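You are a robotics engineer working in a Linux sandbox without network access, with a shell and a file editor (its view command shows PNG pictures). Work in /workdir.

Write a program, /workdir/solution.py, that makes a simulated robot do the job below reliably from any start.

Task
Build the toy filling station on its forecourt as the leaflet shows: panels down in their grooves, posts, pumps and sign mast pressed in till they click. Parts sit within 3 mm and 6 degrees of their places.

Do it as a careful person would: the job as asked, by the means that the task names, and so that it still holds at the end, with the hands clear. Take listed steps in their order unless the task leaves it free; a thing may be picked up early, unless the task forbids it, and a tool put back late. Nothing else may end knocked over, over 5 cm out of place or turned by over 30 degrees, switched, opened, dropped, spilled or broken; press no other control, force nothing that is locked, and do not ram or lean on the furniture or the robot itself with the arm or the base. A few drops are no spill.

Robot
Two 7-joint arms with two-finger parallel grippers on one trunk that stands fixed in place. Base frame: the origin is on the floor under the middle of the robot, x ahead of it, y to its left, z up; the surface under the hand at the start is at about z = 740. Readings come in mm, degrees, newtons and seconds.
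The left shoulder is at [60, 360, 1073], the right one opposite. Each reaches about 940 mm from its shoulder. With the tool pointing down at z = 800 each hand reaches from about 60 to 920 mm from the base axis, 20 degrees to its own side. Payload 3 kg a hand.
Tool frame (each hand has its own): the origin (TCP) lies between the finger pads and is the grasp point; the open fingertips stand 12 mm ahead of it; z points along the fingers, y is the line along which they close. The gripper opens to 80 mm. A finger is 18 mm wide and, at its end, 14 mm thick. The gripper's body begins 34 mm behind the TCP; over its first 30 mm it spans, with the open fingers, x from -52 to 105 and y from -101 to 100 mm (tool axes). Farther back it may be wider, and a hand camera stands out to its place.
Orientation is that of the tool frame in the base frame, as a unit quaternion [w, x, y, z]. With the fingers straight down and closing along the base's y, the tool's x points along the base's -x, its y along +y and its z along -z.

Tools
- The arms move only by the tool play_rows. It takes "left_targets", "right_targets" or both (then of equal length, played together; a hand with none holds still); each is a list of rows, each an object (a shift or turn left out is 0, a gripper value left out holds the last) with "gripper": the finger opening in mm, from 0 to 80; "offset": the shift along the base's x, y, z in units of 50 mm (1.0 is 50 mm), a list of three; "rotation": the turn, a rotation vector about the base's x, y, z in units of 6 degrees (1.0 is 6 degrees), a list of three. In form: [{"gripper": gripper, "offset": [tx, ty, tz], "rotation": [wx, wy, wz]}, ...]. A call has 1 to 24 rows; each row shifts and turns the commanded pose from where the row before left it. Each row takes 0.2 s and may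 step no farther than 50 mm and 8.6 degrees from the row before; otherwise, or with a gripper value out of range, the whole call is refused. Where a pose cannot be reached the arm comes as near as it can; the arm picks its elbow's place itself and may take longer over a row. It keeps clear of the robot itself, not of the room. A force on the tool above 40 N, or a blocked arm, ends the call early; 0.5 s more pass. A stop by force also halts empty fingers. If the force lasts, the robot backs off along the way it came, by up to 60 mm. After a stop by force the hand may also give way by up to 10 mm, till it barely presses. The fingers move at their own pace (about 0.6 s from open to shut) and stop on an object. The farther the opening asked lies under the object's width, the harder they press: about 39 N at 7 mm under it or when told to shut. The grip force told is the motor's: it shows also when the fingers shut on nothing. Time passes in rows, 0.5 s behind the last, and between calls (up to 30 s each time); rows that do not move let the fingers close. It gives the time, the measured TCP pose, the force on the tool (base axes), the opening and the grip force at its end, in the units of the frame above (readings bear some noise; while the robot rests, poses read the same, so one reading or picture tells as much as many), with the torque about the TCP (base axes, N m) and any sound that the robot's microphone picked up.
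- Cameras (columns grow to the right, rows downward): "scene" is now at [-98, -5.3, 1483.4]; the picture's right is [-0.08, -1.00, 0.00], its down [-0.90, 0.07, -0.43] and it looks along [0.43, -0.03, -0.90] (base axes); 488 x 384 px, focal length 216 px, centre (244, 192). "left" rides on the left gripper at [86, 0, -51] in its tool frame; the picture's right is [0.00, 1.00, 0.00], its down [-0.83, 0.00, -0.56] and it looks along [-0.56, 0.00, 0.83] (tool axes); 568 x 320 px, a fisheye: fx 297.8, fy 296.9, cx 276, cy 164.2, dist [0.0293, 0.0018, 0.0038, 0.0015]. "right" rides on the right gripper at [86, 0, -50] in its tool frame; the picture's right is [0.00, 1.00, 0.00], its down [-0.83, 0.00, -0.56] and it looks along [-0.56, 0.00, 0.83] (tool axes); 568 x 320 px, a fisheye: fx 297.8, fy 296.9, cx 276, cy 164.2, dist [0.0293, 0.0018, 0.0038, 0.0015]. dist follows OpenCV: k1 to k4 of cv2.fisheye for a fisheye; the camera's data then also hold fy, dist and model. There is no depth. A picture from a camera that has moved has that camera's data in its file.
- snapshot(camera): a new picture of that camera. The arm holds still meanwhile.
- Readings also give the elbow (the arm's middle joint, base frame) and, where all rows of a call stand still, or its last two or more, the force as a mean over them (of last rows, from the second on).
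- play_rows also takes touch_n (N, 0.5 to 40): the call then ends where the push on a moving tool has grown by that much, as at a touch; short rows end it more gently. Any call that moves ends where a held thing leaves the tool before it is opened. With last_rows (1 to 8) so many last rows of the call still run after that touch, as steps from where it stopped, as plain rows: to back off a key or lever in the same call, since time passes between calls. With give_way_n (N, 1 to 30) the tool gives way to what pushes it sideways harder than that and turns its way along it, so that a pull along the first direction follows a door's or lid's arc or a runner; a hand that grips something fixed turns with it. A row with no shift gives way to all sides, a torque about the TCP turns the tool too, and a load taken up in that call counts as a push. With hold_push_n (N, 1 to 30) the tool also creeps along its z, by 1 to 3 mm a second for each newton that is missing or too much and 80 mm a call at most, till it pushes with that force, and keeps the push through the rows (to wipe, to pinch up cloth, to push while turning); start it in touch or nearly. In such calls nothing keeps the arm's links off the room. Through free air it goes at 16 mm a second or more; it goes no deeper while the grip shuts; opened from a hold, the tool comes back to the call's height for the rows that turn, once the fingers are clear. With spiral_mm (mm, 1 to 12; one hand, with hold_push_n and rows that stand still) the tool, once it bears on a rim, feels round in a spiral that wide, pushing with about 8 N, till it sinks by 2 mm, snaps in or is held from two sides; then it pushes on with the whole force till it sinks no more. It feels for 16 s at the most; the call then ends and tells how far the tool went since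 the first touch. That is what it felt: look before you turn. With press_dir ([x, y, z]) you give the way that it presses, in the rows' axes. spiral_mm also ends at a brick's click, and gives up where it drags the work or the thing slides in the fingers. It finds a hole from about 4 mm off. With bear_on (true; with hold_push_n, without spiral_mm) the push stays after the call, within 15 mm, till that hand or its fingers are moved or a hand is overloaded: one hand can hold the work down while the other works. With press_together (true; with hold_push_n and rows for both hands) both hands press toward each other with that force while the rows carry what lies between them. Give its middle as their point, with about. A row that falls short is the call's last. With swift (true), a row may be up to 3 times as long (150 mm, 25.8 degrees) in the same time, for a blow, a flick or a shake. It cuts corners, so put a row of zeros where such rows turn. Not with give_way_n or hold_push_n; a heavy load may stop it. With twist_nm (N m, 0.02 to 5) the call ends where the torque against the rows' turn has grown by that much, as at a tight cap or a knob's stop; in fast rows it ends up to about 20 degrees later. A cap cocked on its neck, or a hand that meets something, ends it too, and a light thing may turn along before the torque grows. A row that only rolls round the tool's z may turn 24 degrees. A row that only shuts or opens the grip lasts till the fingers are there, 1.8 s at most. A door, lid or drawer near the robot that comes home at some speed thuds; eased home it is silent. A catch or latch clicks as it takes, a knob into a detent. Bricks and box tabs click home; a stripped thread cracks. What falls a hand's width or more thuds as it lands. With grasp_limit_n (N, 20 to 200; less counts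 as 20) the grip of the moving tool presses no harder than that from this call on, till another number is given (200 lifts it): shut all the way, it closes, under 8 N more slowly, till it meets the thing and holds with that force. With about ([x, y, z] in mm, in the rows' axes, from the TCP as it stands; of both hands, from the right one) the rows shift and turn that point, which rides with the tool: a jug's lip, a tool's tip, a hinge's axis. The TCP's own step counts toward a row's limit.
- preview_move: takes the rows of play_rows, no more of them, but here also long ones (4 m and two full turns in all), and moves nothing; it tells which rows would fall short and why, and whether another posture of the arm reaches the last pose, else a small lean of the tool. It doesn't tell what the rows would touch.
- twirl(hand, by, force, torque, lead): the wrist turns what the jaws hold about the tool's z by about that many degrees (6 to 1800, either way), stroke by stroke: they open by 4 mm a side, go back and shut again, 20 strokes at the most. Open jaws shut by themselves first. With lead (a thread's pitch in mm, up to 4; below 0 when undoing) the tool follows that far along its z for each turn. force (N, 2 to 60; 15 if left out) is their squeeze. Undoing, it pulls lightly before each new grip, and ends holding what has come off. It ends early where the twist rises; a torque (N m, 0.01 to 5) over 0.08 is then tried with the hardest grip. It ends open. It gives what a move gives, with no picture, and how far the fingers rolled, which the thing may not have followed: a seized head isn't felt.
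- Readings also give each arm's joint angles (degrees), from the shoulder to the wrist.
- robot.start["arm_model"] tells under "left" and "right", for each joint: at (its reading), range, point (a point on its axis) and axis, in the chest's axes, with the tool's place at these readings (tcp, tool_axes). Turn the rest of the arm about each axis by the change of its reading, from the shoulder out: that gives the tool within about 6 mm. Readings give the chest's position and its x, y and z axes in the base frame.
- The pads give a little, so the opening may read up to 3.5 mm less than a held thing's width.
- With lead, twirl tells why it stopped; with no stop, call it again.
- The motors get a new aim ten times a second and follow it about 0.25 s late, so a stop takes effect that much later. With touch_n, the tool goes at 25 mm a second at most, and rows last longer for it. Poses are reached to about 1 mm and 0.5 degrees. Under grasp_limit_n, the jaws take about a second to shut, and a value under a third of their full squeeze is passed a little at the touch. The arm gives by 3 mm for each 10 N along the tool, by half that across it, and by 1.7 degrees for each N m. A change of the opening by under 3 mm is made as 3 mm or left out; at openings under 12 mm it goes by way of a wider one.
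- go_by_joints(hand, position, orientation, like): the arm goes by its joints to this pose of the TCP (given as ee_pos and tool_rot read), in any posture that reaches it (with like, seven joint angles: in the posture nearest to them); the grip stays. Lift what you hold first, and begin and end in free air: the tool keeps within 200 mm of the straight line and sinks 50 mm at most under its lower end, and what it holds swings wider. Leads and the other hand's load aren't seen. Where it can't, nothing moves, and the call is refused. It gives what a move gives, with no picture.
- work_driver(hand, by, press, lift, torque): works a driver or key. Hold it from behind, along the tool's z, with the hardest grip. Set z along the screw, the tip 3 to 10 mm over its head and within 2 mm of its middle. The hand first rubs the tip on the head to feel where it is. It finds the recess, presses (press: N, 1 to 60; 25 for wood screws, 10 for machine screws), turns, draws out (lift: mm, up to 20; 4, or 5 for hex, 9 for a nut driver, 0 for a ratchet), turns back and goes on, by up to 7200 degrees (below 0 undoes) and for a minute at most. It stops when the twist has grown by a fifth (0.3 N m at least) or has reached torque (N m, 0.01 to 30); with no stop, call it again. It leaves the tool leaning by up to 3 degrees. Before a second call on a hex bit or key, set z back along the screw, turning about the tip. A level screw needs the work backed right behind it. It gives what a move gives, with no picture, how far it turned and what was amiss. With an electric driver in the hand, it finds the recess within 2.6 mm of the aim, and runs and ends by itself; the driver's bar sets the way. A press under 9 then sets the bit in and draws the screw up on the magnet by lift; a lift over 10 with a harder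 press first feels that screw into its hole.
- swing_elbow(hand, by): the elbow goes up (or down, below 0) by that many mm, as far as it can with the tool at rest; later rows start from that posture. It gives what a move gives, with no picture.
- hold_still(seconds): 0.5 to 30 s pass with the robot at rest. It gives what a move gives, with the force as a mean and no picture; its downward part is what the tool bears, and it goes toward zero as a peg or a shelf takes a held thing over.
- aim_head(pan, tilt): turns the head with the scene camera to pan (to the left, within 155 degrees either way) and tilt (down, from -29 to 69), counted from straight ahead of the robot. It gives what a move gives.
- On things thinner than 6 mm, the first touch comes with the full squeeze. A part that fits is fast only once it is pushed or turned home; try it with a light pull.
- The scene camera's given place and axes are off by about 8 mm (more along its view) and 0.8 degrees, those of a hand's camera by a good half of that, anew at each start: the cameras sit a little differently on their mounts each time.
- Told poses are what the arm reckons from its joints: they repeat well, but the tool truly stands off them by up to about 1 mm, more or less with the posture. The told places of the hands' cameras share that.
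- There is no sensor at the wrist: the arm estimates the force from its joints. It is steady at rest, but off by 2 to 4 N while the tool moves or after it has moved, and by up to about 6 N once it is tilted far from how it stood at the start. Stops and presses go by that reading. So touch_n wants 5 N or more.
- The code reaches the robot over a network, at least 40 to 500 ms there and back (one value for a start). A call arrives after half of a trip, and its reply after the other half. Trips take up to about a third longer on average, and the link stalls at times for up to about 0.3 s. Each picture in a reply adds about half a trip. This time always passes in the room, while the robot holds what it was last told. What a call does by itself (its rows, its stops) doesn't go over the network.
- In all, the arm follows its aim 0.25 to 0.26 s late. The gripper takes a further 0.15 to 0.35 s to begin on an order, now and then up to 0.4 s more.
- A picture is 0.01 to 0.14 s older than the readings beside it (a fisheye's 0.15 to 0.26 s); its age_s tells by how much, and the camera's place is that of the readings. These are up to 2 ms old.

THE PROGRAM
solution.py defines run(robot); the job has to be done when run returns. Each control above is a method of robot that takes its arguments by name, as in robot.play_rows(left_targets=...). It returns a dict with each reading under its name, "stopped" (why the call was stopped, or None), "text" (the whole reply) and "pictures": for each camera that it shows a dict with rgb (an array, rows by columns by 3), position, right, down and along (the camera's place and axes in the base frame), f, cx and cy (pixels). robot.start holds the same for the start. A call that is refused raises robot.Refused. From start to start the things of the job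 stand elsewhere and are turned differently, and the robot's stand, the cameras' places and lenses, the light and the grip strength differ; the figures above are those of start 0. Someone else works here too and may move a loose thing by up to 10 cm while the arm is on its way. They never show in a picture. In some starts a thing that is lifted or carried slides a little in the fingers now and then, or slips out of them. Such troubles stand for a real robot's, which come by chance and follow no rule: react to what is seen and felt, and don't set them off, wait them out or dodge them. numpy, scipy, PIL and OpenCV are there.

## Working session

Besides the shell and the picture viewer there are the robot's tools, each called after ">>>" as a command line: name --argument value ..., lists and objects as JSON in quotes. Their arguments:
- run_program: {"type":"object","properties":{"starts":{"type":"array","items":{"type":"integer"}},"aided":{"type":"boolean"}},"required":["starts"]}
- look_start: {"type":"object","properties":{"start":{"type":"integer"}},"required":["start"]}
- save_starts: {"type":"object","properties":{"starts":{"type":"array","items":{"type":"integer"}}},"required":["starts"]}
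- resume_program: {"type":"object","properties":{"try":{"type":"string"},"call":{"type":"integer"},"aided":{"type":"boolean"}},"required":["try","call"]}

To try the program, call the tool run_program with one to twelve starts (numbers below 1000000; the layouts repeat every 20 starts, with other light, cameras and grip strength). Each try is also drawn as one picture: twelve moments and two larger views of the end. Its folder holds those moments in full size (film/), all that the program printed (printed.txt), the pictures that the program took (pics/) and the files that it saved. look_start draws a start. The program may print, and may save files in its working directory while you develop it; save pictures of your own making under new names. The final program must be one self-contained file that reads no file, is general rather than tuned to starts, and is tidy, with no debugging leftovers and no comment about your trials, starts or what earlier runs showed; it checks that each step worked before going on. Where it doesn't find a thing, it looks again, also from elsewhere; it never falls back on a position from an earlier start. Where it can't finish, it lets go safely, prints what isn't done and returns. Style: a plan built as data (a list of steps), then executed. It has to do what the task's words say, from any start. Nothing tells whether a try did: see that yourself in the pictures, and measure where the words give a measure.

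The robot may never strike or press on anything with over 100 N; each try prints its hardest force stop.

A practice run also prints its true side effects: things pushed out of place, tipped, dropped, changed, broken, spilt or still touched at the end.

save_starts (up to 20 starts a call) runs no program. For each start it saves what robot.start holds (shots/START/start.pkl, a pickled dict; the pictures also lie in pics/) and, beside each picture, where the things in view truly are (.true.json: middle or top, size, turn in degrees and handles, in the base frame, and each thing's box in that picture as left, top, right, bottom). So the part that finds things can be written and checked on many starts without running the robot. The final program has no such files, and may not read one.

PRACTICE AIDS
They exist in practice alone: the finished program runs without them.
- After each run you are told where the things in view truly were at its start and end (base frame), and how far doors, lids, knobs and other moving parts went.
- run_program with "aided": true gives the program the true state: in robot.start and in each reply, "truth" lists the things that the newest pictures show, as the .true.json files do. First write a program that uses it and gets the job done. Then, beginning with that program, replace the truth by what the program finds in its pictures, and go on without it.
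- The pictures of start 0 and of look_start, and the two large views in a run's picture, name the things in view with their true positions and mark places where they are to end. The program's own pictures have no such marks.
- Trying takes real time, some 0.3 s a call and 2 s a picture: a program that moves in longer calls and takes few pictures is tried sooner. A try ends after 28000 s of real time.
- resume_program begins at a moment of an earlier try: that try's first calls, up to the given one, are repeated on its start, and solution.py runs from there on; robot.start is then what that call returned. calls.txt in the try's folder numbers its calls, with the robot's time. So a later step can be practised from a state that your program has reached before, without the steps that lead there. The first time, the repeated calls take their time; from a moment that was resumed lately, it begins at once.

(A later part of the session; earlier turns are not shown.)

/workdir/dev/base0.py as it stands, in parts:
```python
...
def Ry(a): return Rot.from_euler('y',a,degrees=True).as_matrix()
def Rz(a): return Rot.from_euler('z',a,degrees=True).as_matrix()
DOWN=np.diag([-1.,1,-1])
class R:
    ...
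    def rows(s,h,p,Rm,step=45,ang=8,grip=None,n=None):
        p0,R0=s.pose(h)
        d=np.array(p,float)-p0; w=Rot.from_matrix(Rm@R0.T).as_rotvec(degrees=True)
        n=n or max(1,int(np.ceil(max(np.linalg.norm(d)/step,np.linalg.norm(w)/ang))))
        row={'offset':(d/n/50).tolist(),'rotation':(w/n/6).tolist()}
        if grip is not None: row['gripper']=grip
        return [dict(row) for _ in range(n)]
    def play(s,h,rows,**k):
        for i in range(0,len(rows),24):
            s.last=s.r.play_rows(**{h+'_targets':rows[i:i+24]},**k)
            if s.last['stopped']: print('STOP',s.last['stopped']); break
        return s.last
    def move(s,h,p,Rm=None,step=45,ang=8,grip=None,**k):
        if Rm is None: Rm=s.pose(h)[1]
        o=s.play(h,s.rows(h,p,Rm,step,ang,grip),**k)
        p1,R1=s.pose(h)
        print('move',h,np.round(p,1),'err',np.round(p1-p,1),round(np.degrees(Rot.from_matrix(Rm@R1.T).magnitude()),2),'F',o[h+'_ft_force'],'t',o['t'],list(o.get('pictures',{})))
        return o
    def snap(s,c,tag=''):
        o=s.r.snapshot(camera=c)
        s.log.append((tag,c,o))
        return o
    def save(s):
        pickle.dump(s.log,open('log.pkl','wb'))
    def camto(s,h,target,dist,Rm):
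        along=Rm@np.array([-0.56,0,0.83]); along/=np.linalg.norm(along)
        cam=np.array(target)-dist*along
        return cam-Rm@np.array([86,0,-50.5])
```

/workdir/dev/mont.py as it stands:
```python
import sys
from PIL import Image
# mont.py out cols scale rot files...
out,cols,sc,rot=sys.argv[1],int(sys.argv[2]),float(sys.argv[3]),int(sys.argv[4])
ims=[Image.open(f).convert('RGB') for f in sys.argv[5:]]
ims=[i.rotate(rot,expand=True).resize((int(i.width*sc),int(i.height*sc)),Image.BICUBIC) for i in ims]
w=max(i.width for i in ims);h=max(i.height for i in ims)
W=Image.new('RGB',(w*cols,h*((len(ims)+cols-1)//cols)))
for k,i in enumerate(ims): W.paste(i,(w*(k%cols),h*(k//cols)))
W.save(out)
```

View /tmp/m1.png

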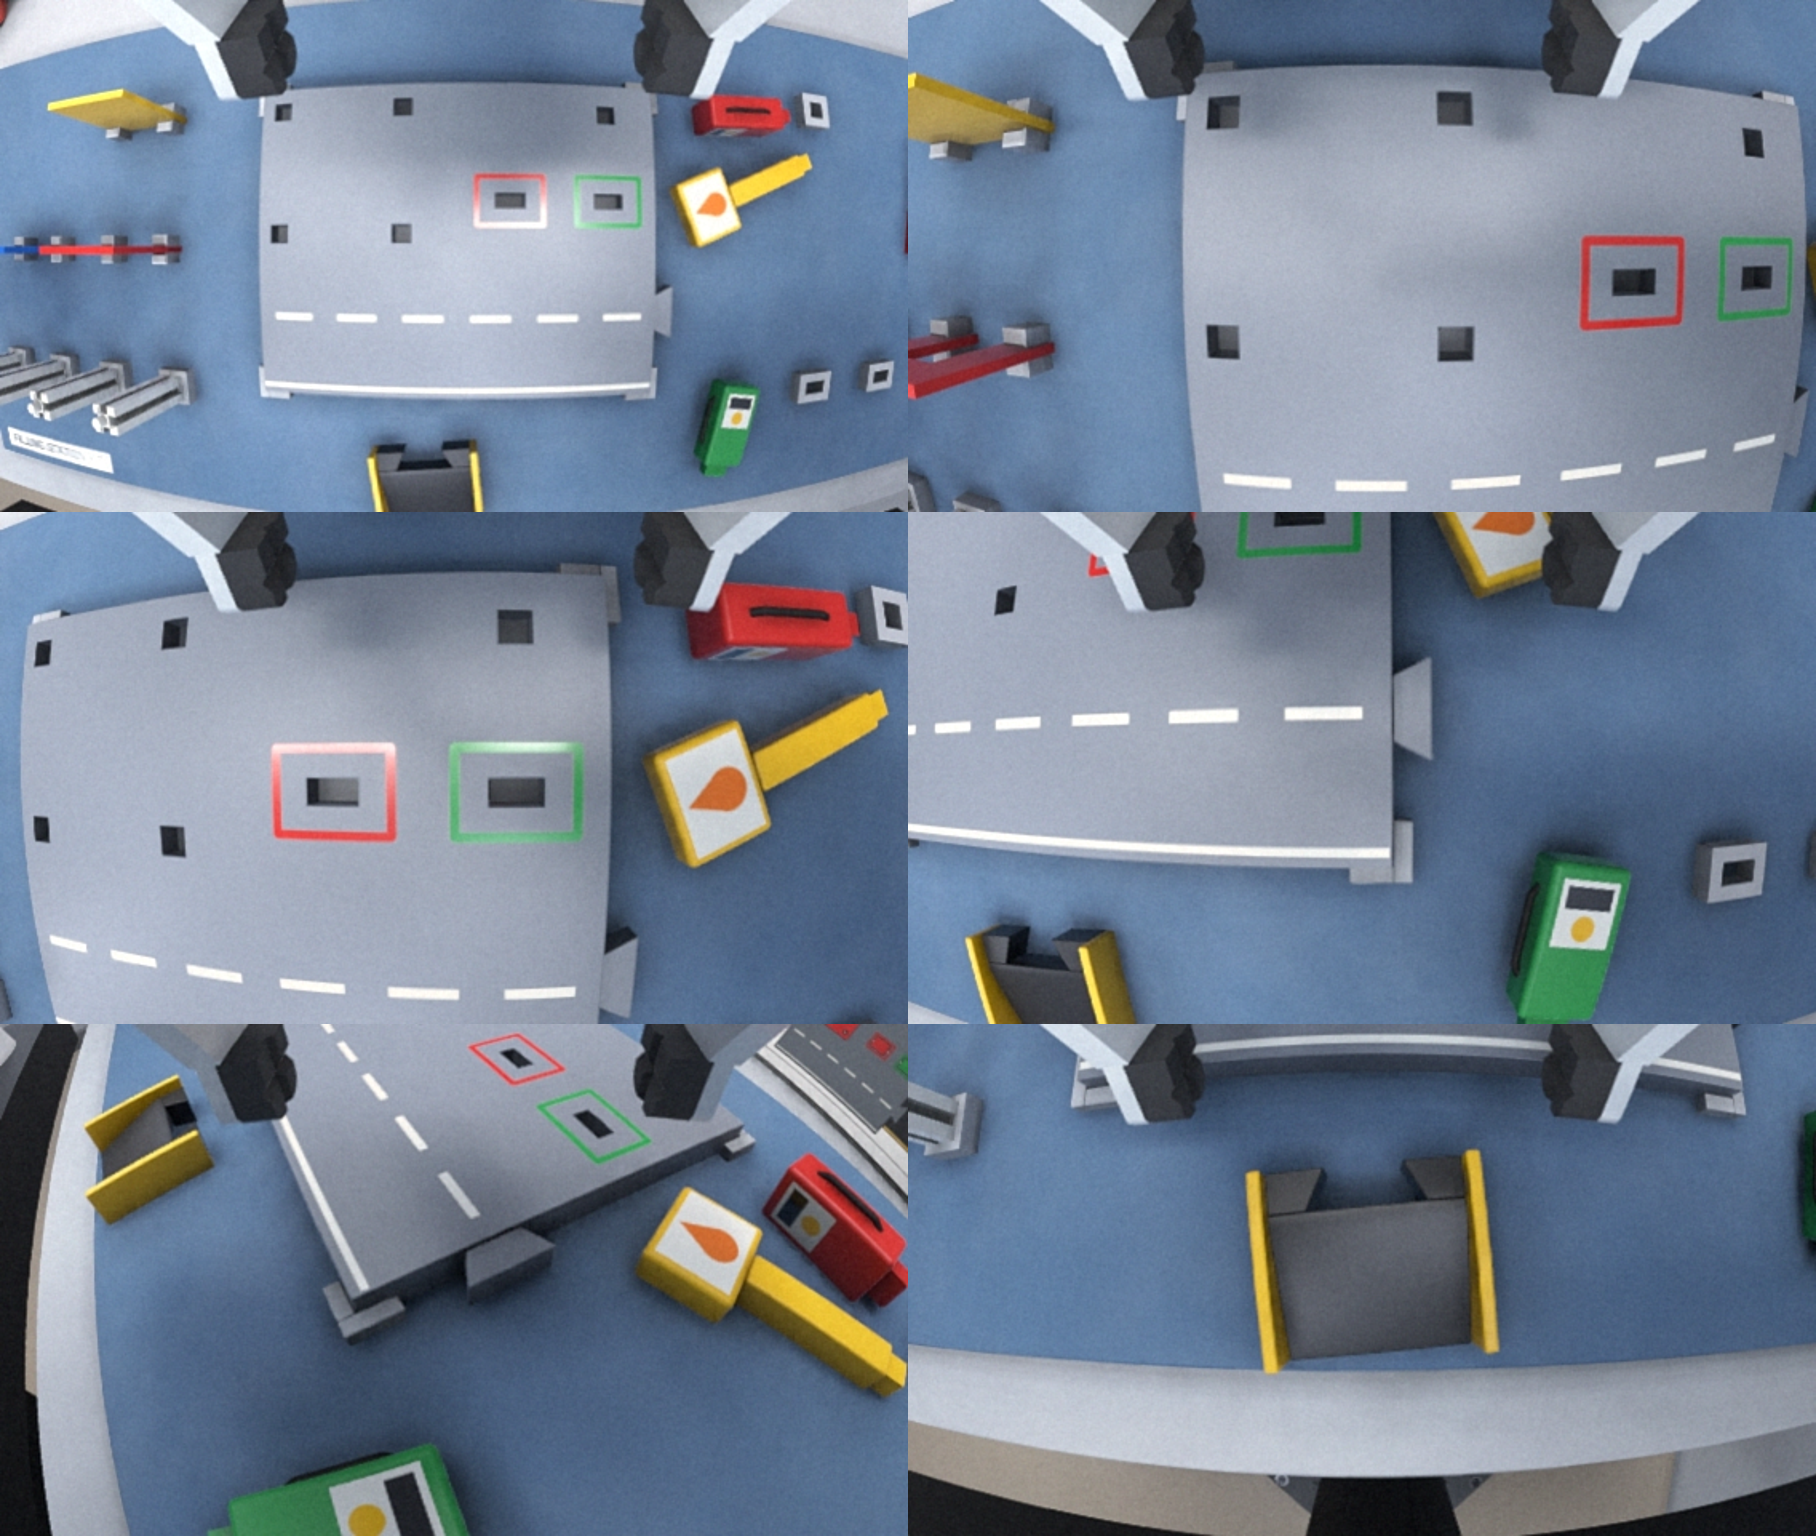

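View /tmp/m2.png

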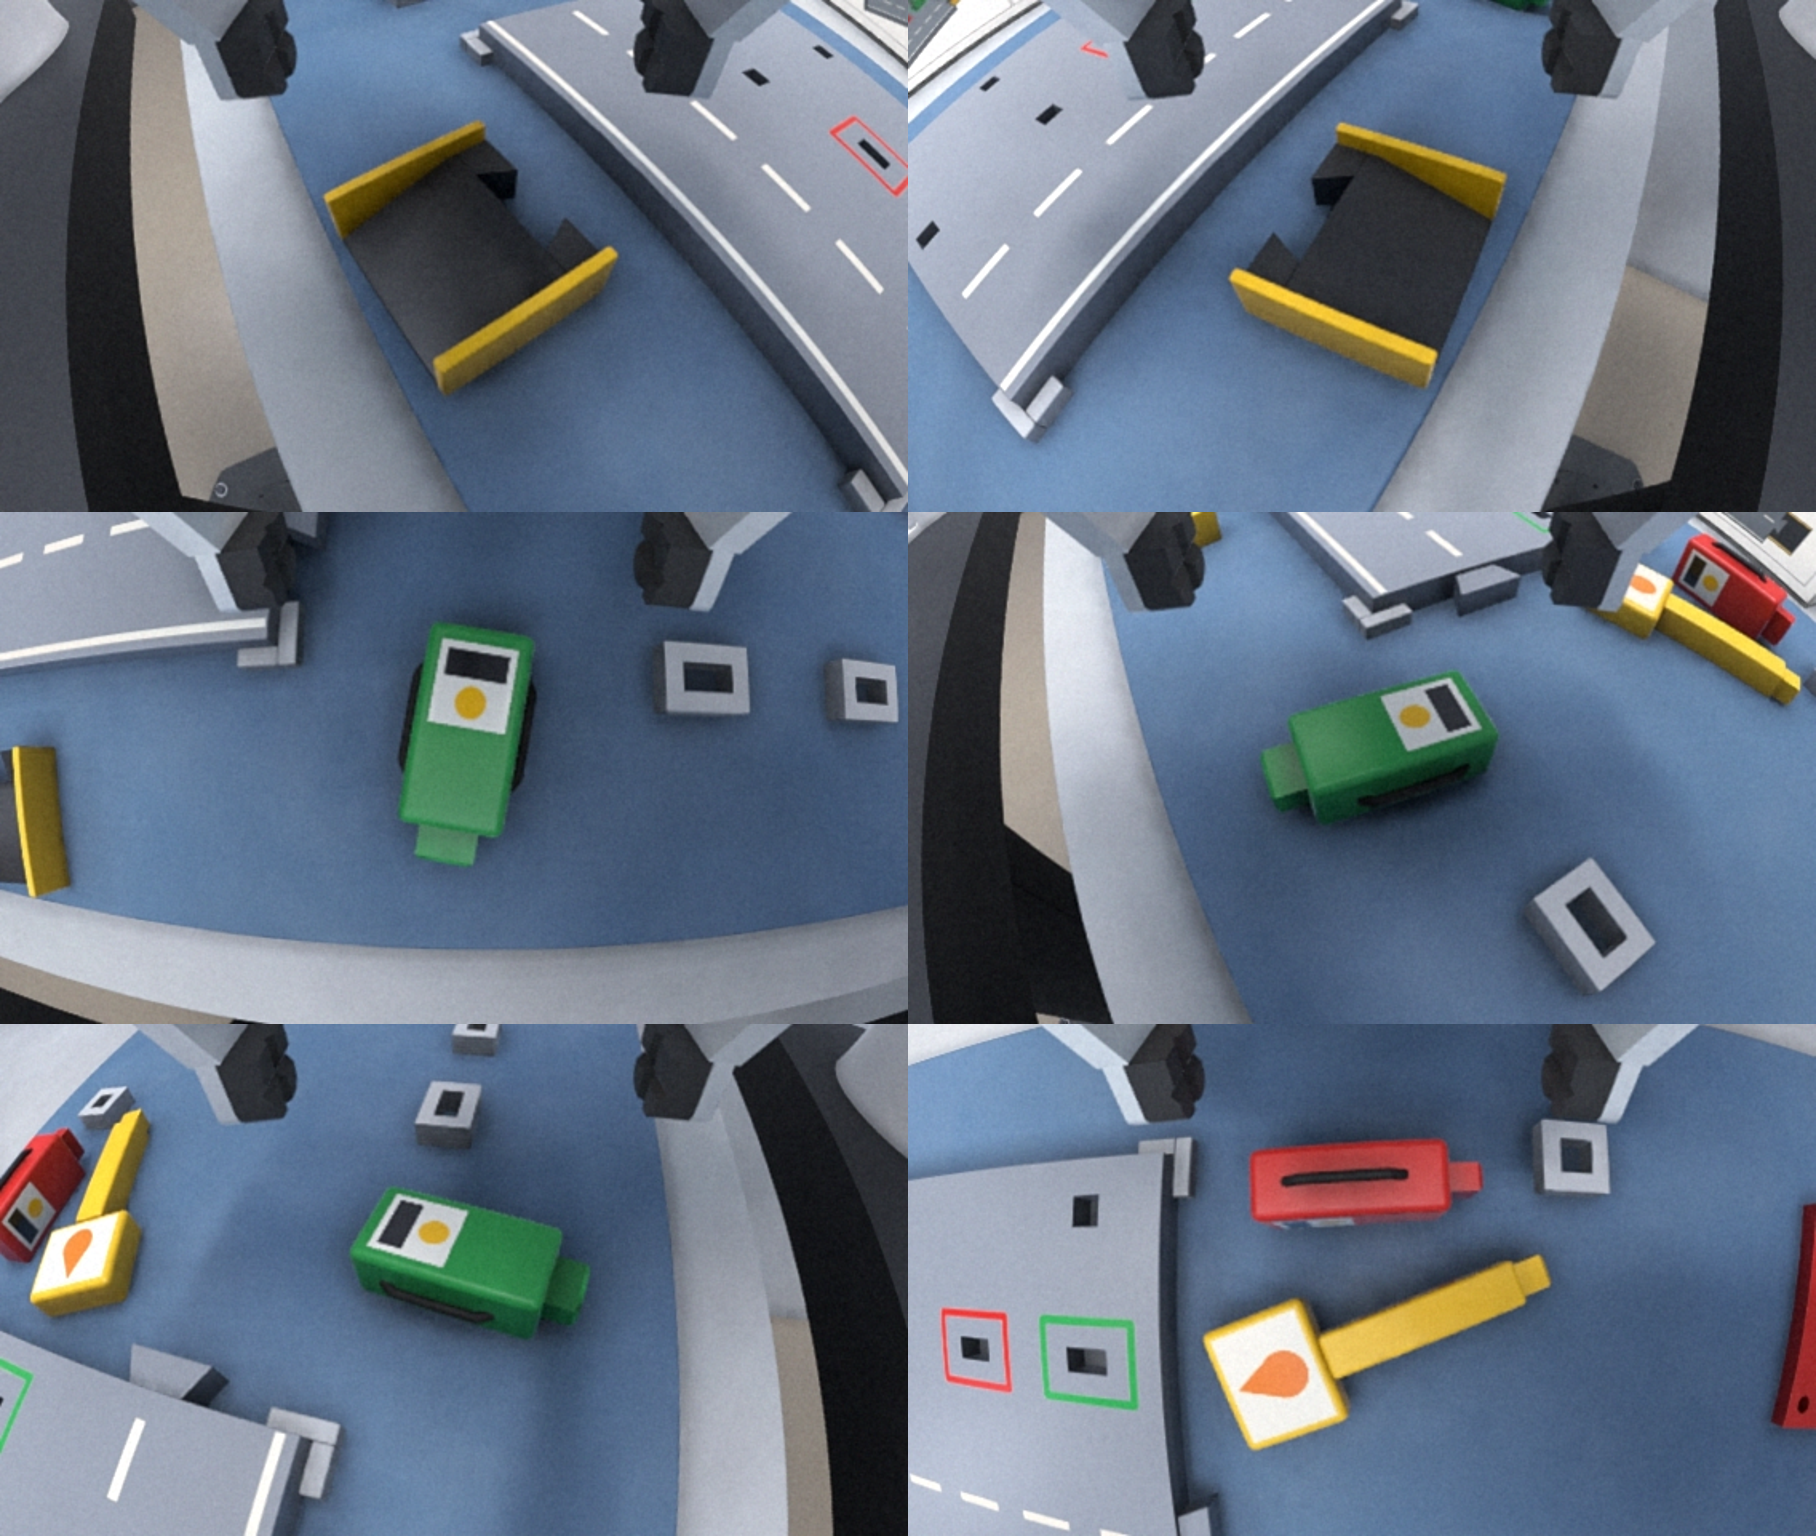

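View /tmp/m3.png

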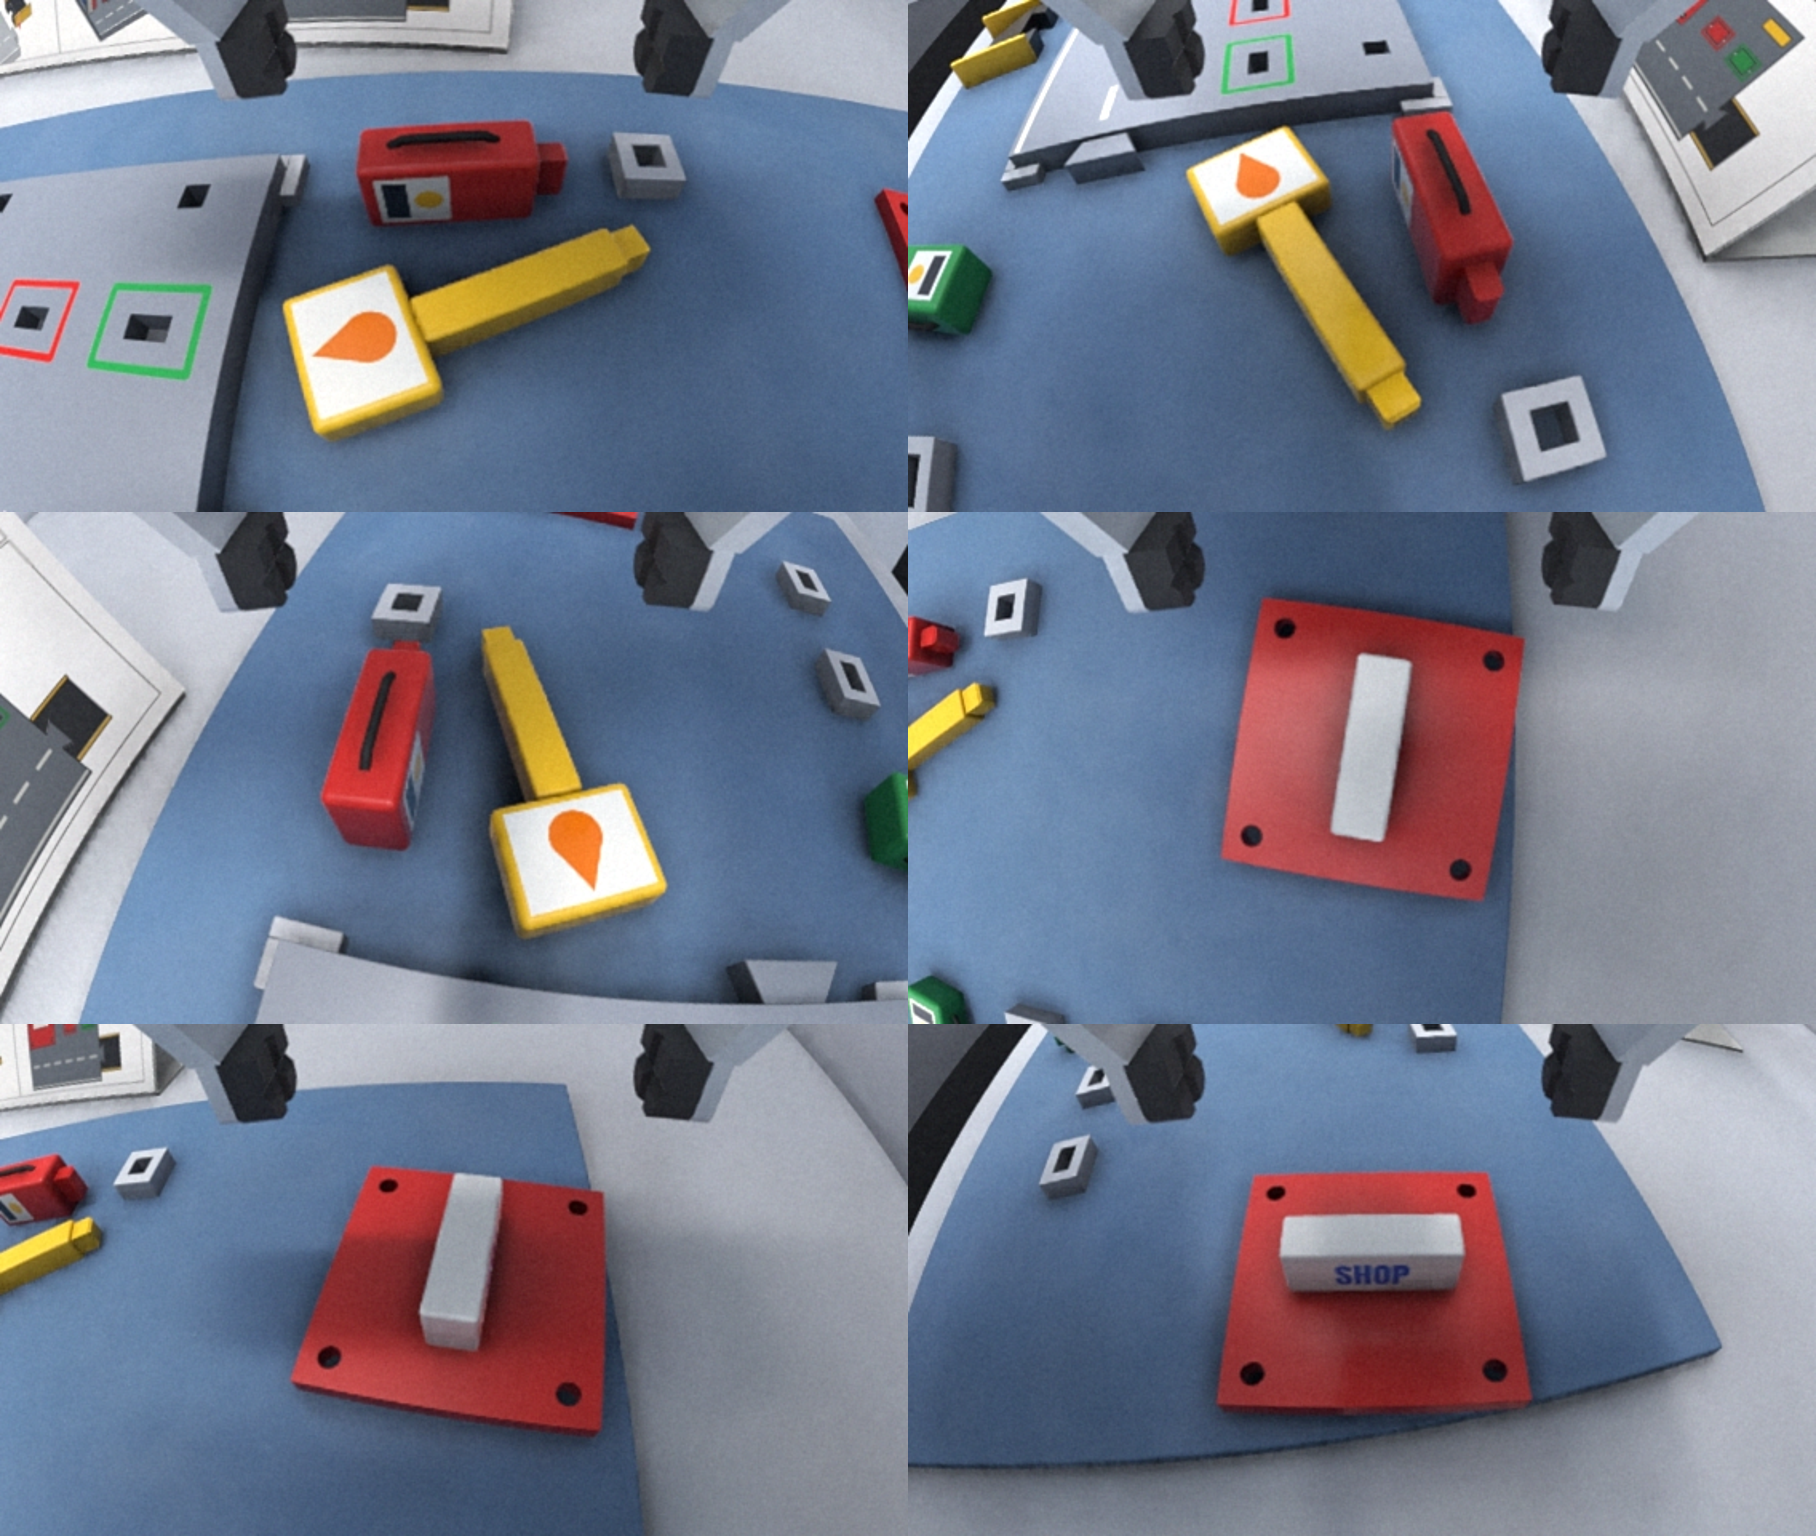

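View /tmp/m4.png

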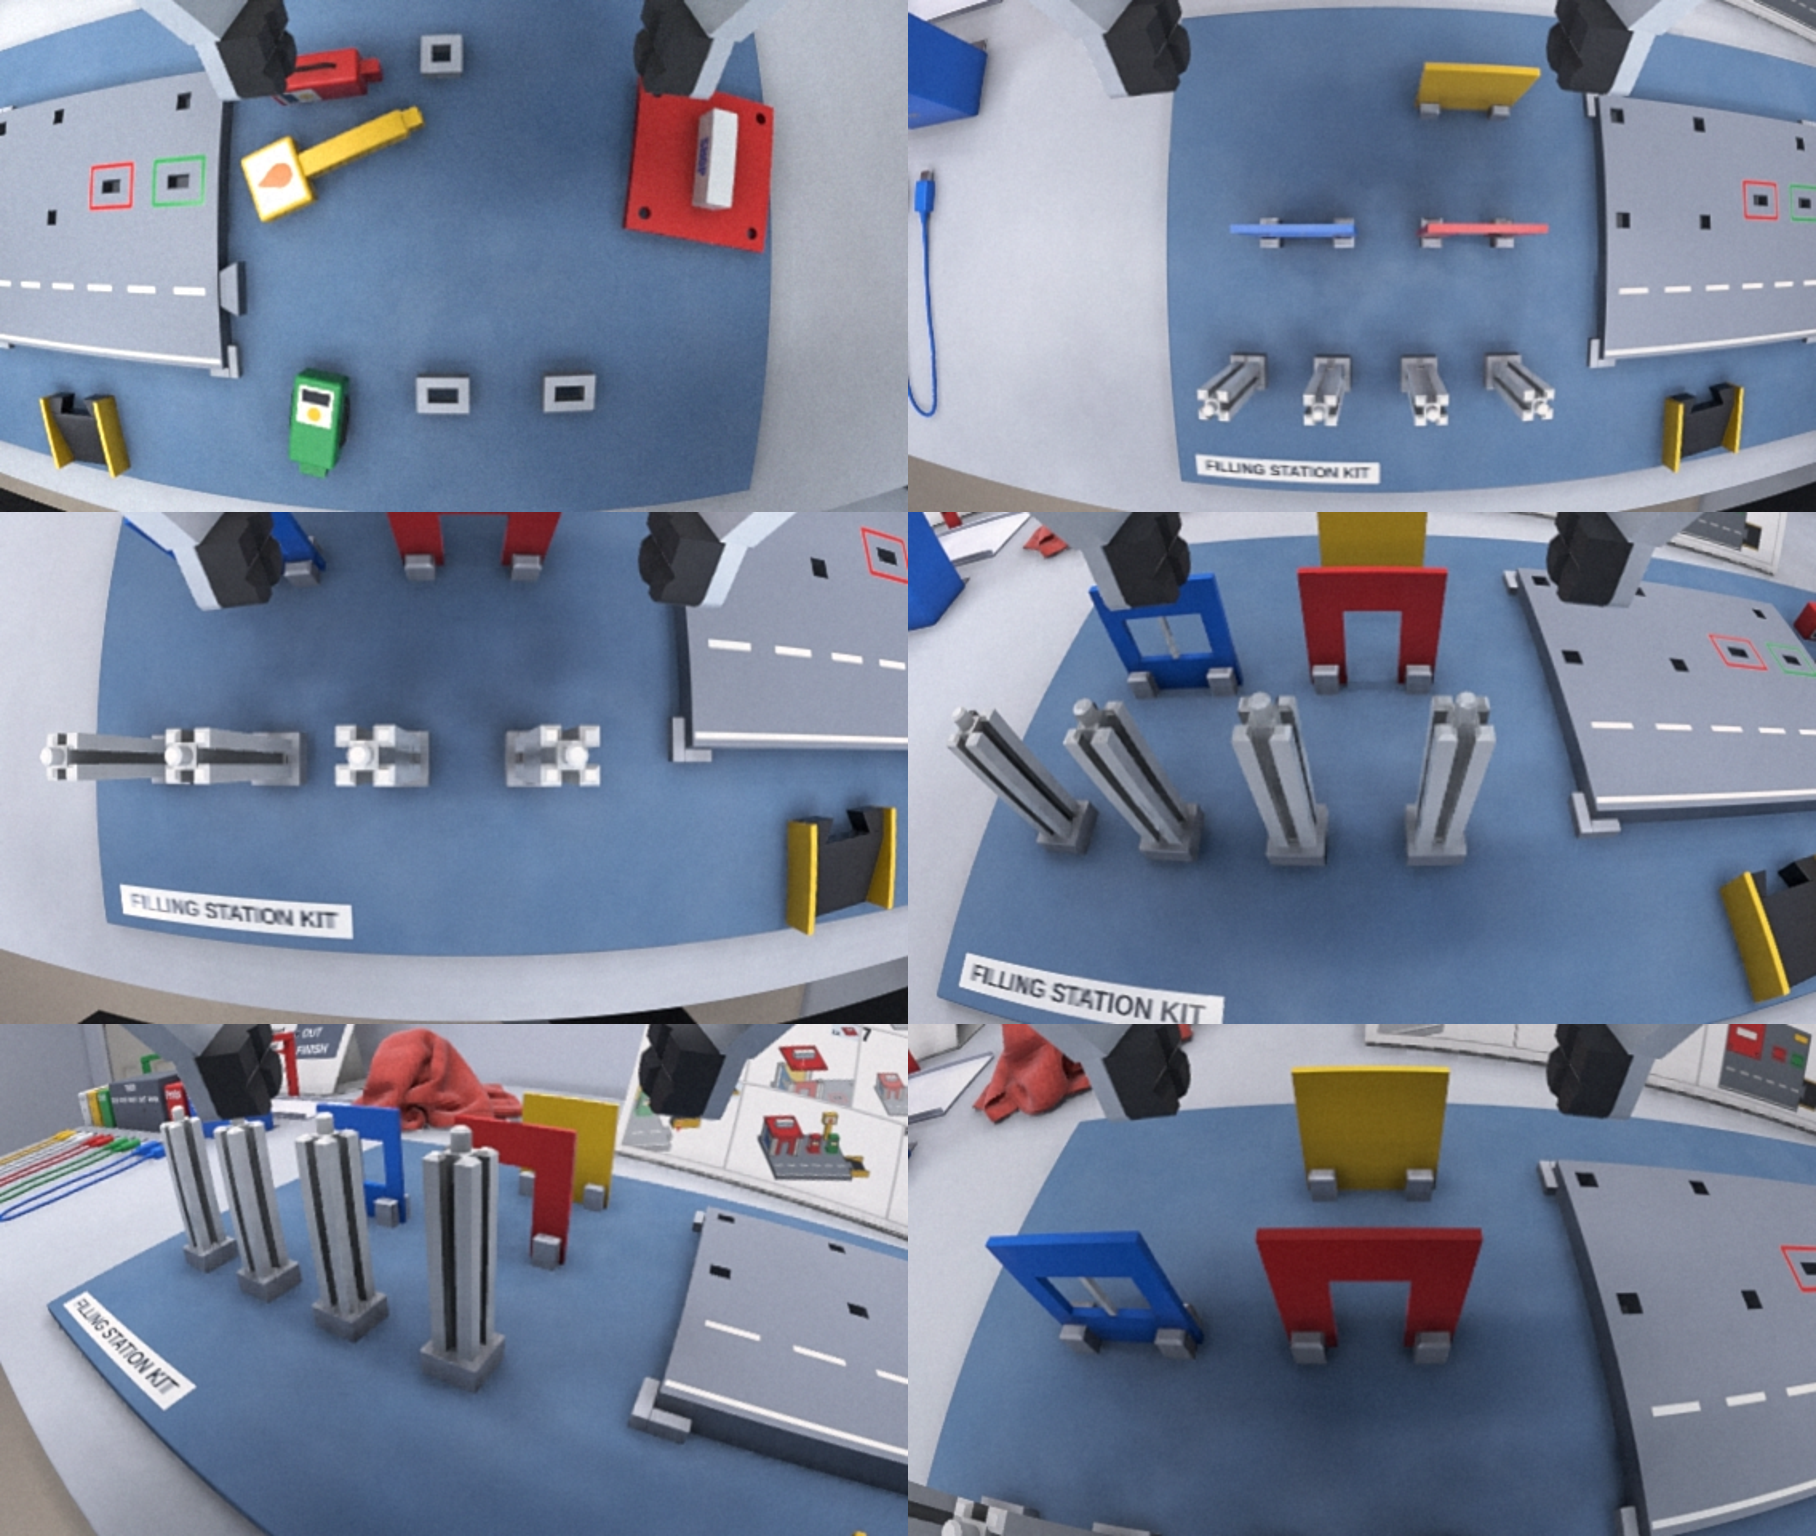

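```bash
cd /workdir; cat dev/base0.py > solution.py; cat >> solution.py <<'E'
def run(robot):
    r=R(robot)
    r.move('left',[450,330,1050],DOWN)
    r.move('right',[480,-130,920],DOWN)
    Rm=Rz(-90)@Ry(-50)@DOWN
    p=r.camto('left',[480,-130,985],330,Rm)
    print(robot.preview_move(left_targets=r.rows('left',p,Rm,n=10)))
    r.move('left',p,Rm)
    print(r.last['text'])
    for yaw in (0,45,90,135,90,0,-45,-90):
        r.move('right',[480,-130,920],Rz(yaw)@DOWN); r.snap('left',f'hand{yaw}')
        print(r.last['right_joint angles'])
    r.move('right',[480,-130,920],Rz(-90)@DOWN,grip=20,n=None) if False else r.play('right',[{'gripper':20}]*5)
    r.snap('left','closed')
    p=r.camto('left',[480,-130,950],200,Rm); r.move('left',p,Rm); r.snap('left','closed_near')
    r.move('right',[480,-130,920],DOWN); r.snap('left','closed_near0'); r.snap('right','own20')
    r.play('right',[{'gripper':0}]*5); r.snap('right','own0'); print(r.last['text'])
    r.play('right',[{'gripper':40}]*5); r.snap('right','own40'); print(r.last['right_finger_gap'])
    r.save()
E
```

```text
(no output)
```

>>> run_program --starts '[0]'

```text
start 0: the program ran to its end; ended at 39 s after 31 calls; force stops 0; side effects: none; picture: runs/005_start0/film.png
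truly, at the start (base frame, mm): red door panel middle [450.0, 200.0, 782.0], turned -90.0 degrees; blue window panel middle [450.0, 300.0, 782.0], turned -90.0 degrees; yellow wall panel middle [535.0, 200.0, 782.0], turned -90.0 degrees; red shop roof middle [485.0, -409.0, 762.0], turned 171.0 degrees; black toy ramp middle [304.0, 8.0, 758.0], turned -175.0 degrees; grooved post middle [360.0, 175.0, 792.0], turned -90.0 degrees; grooved post middle [360.0, 230.0, 792.0], turned -90.0 degrees; grooved post middle [360.0, 285.0, 792.0], turned -90.0 degrees; grooved post middle [360.0, 340.0, 792.0], turned -90.0 degrees; red toy fuel pump middle [533.0, -190.0, 762.0], turned -87.0 degrees; green toy fuel pump middle [333.0, -182.0, 758.0], turned 80.0 degrees; yellow sign mast middle [489.0, -195.0, 755.0], turned -158.0 degrees; filling station kit board middle [440.0, -30.0, 752.0], turned -90.0 degrees; toy forecourt middle [455.0, -16.0, 755.0], turned -90.0 degrees; filling station leaflet middle [757.0, -16.0, 873.0], turned -98.0 degrees
truly, at the end (base frame, mm): red door panel middle [450.0, 200.0, 782.0], turned -90.0 degrees; blue window panel middle [450.0, 300.0, 782.0], turned -90.0 degrees; yellow wall panel middle [535.0, 200.0, 782.0], turned -90.0 degrees; red shop roof middle [485.0, -409.0, 762.0], turned 171.0 degrees; black toy ramp middle [304.0, 8.0, 758.0], turned -175.0 degrees; grooved post middle [360.0, 175.0, 792.0], turned -90.0 degrees; grooved post middle [360.0, 230.0, 792.0], turned -90.0 degrees; grooved post middle [360.0, 285.0, 792.0], turned -90.0 degrees; grooved post middle [360.0, 340.0, 792.0], turned -90.0 degrees; red toy fuel pump middle [533.0, -190.0, 762.0], turned -87.0 degrees; green toy fuel pump middle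 [333.0, -182.0, 758.0], turned 80.0 degrees; yellow sign mast middle [489.0, -195.0, 755.0], turned -158.0 degrees; toy forecourt middle [455.0, -16.0, 755.0], turned -90.0 degrees; filling station kit board middle [440.0, -30.0, 752.0], turned -90.0 degrees; filling station leaflet middle [757.0, -16.0, 873.0], turned -98.0 degrees
ght_tool_rot: [0.0, -0.001, 1.0, 0.0]
right_ft_force: [-0.9, 0.0, 1.3]
right_wrist_torque: [0.11, -0.1, 0.01]
right_finger_gap: 80.0
right_grip_force: 0.1
right_joint angles: [13.9, 2.4, 14.8, 141.0, -1.0, 36.7, 29.4]
right_elbow: [144.9, -317.0, 1384.9]
left joints allow a turn about the tool's z of: [180.0, -230.0]
chest position: [0.0, -0.0, 1072.9]
chest axes: [[1.0, 0.0, 0.0], [0.0, 1.0, 0.0], [0.0, 0.0, 1.0]]
head pan, tilt: [-4.5, 64.2]
move right [ 480 -130  920] err [0.4 0.1 0.7] 0.11 F [-2.0, -0.2, 1.4] t 8.9 []
[13.8, 2.4, 14.8, 140.8, -1.0, 36.9, 29.3]
move right [ 480 -130  920] err [-0.2 -0.1 -0.3] 0.14 F [-0.7, 1.0, 1.9] t 11.2 []
[12.7, 2.4, 15.9, 140.9, -1.0, 36.9, -15.5]
move right [ 480 -130  920] err [ 0.2 -0.4 -0.1] 0.41 F [-0.6, -0.4, 0.9] t 13.3 []
[11.6, 2.5, 17.0, 140.8, -1.1, 37.0, -60.3]
move right [ 480 -130  920] err [ 0.   0.1 -0.3] 0.62 F [-0.3, -0.3, -0.5] t 15.3 []
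[10.4, 2.3, 18.2, 141.3, -0.7, 36.1, -106.1]
move right [ 480 -130  920] err [ 0.1  0.1 -0.1] 0.41 F [-0.6, 0.7, 0.9] t 17.5 []
[11.7, 2.4, 16.9, 140.9, -1.0, 36.9, -60.3]
move right [ 480 -130  920] err [-0.1  0.   0.1] 0.2 F [-1.0, -0.3, 1.3] t 20.8 []
[14.1, 2.4, 14.6, 140.9, -0.6, 36.9, 29.0]
move right [ 480 -130  920] err [-0.2 -0.2 -0.1] 0.12 F [-2.3, -0.2, 1.4] t 22.9 []
[15.2, 2.3, 13.4, 141.0, -0.7, 36.7, 74.3]
move right [ 480 -130  920] err [-0.6  0.5 -0.1] 0.16 F [-1.0, -0.2, 2.4] t 25.0 []
[16.5, 2.3, 12.3, 141.0, -0.9, 36.7, 119.3]
move left [ 480.   -25.1 1004.3] err [0.9 1.2 0.7] 0.12 F [-0.5, -1.8, 2.8] t 30.3 []
move right [ 480 -130  920] err [-1.   0.8 -0.4] 0.41 F [-0.2, -0.1, 0.4] t 33.6 []
t: 36.1
left_ee_pos: [480.9, -24.0, 1005.0]
left_tool_rot: [0.299, 0.641, 0.641, -0.3]
left_ft_force: [0.0, -4.4, 2.1]
left_mean force: [-0.1, -4.57, 2.2]
left_wrist_torque: [0.48, -0.27, -0.08]
left_finger_gap: 80.0
left_grip_force: 0.0
left_joint angles: [86.1, 4.2, -50.7, 132.8, 80.7, 42.0, -117.1]
left_elbow: [128.9, 290.1, 1384.0]
right_ee_pos: [479.0, -129.1, 919.6]
right_tool_rot: [0.0, 0.0, 1.0, 0.003]
right_ft_force: [0.2, -1.0, 1.4]
right_mean force: [0.14, -1.04, 1.42]
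right_wrist_torque: [0.32, 0.12, 0.0]
right_finger_gap: 0.0
right_grip_force: 30.8
right_joint angles: [14.3, 2.3, 14.5, 141.2, -0.5, 36.5, 29.1]
right_elbow: [145.0, -316.9, 1386.1]
right joints allow a turn about the tool's z of: [90.0, -230.0]
chest position: [-0.1, 0.1, 1072.9]
chest axes: [[1.0, 0.0, 0.0], [0.0, 1.0, 0.0], [0.0, 0.0, 1.0]]
head pan, tilt: [-4.5, 64.2]
40.0
```

```bash
cd /workdir; d=$(ls -d runs/* | tail -1); echo $d; head -40 $d/printed.txt | cut -c1-900; F=($(ls $d/pics/*.png | tail -n +4)); python3 dev/mont.py /tmp/m1.png 3 1.1 180 ${F[@]:0:4} ${F[@]:6:8}
```

```text
runs/005_start0
move left [ 450  330 1050] err [ 0.3  0.2 -0.7] 0.11 F [-1.4, -0.5, -1.1] t 2.4 []
move right [ 480 -130  920] err [-0.5  0.6 -0.2] 0.23 F [-0.3, 1.2, 2.0] t 3.9 []
{'stopped': None, 'text': 'every row is in reach', 'every row is in reach': '', 'pictures': {}}
move left [ 480.   104.2 1052.9] err [-0.7  0.9  0.5] 0.35 F [-0.8, -2.4, 2.4] t 8.1 []
t: 8.1
left_ee_pos: [479.3, 105.1, 1053.4]
left_tool_rot: [0.299, 0.641, 0.642, -0.296]
left_ft_force: [-0.8, -2.4, 2.4]
left_wrist_torque: [0.47, -0.15, -0.01]
left_finger_gap: 80.0
left_grip_force: 0.2
left_joint angles: [73.2, -20.7, -50.3, 144.5, 50.9, 39.2, -105.9]
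left_elbow: [103.0, 438.0, 1386.9]
right_ee_pos: [479.3, -129.8, 919.6]
right_tool_rot: [0.0, -0.001, 1.0, 0.0]
right_ft_force: [-0.9, 0.0, 1.3]
right_wrist_torque: [0.11, -0.1, 0.01]
right_finger_gap: 80.0
right_grip_force: 0.1
right_joint angles: [13.9, 2.4, 14.8, 141.0, -1.0, 36.7, 29.4]
right_elbow: [144.9, -317.0, 1384.9]
left joints allow a turn about the tool's z of: [180.0, -230.0]
chest position: [0.0, -0.0, 1072.9]
chest axes: [[1.0, 0.0, 0.0], [0.0, 1.0, 0.0], [0.0, 0.0, 1.0]]
head pan, tilt: [-4.5, 64.2]
move right [ 480 -130  920] err [0.4 0.1 0.7] 0.11 F [-2.0, -0.2, 1.4] t 8.9 []
[13.8, 2.4, 14.8, 140.8, -1.0, 36.9, 29.3]
move right [ 480 -130  920] err [-0.2 -0.1 -0.3] 0.14 F [-0.7, 1.0, 1.9] t 11.2 []
[12.7, 2.4, 15.9, 140.9, -1.0, 36.9, -15.5]
move right [ 480 -130  920] err [ 0.2 -0.4 -0.1] 0.41 F [-0.6, -0.4, 0.9] t 13.3 []
[11.6, 2.5, 17.0, 140.8, -1.1, 37.0, -60.3]
move right [ 480 -130  920] err [ 0.   0.1 -0.3] 0.62 F [-0.3, -0.3, -0.5] t 15.3 []
[10.4, 2.3, 18.2, 141.3, -0.7, 36.1, -106.1]
move right [ 480 -130  920] err [ 0.1  0.1 -0.1] 0.41 F [-0.6, 0.7, 0.9] t 17.5 []
[11.7, 2.4, 16.9, 140.9, -1.0, 36.9, -60.3]
move right [ 480 -130  920] err [-0.1  0.   0.1] 0.2 F [-1.0, -0.3, 1.3] t 20.8 []
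[14.1, 2.4, 14.6, 140.9, -0.6, 36.9, 29.0]
move right [ 480 -130  920] err [-0.2 -0.2 -0.1] 0.12 F [-2.3, -0.2, 1.4] t 22.9 []
[15.2, 2.3, 13.4, 141.0, -0.7, 36.7, 74.3]
move right [ 480 -130  920] err [-0.6  0.5 -0.1] 0.16 F [-1.0, -0.2, 2.4] t 25.0 []
```

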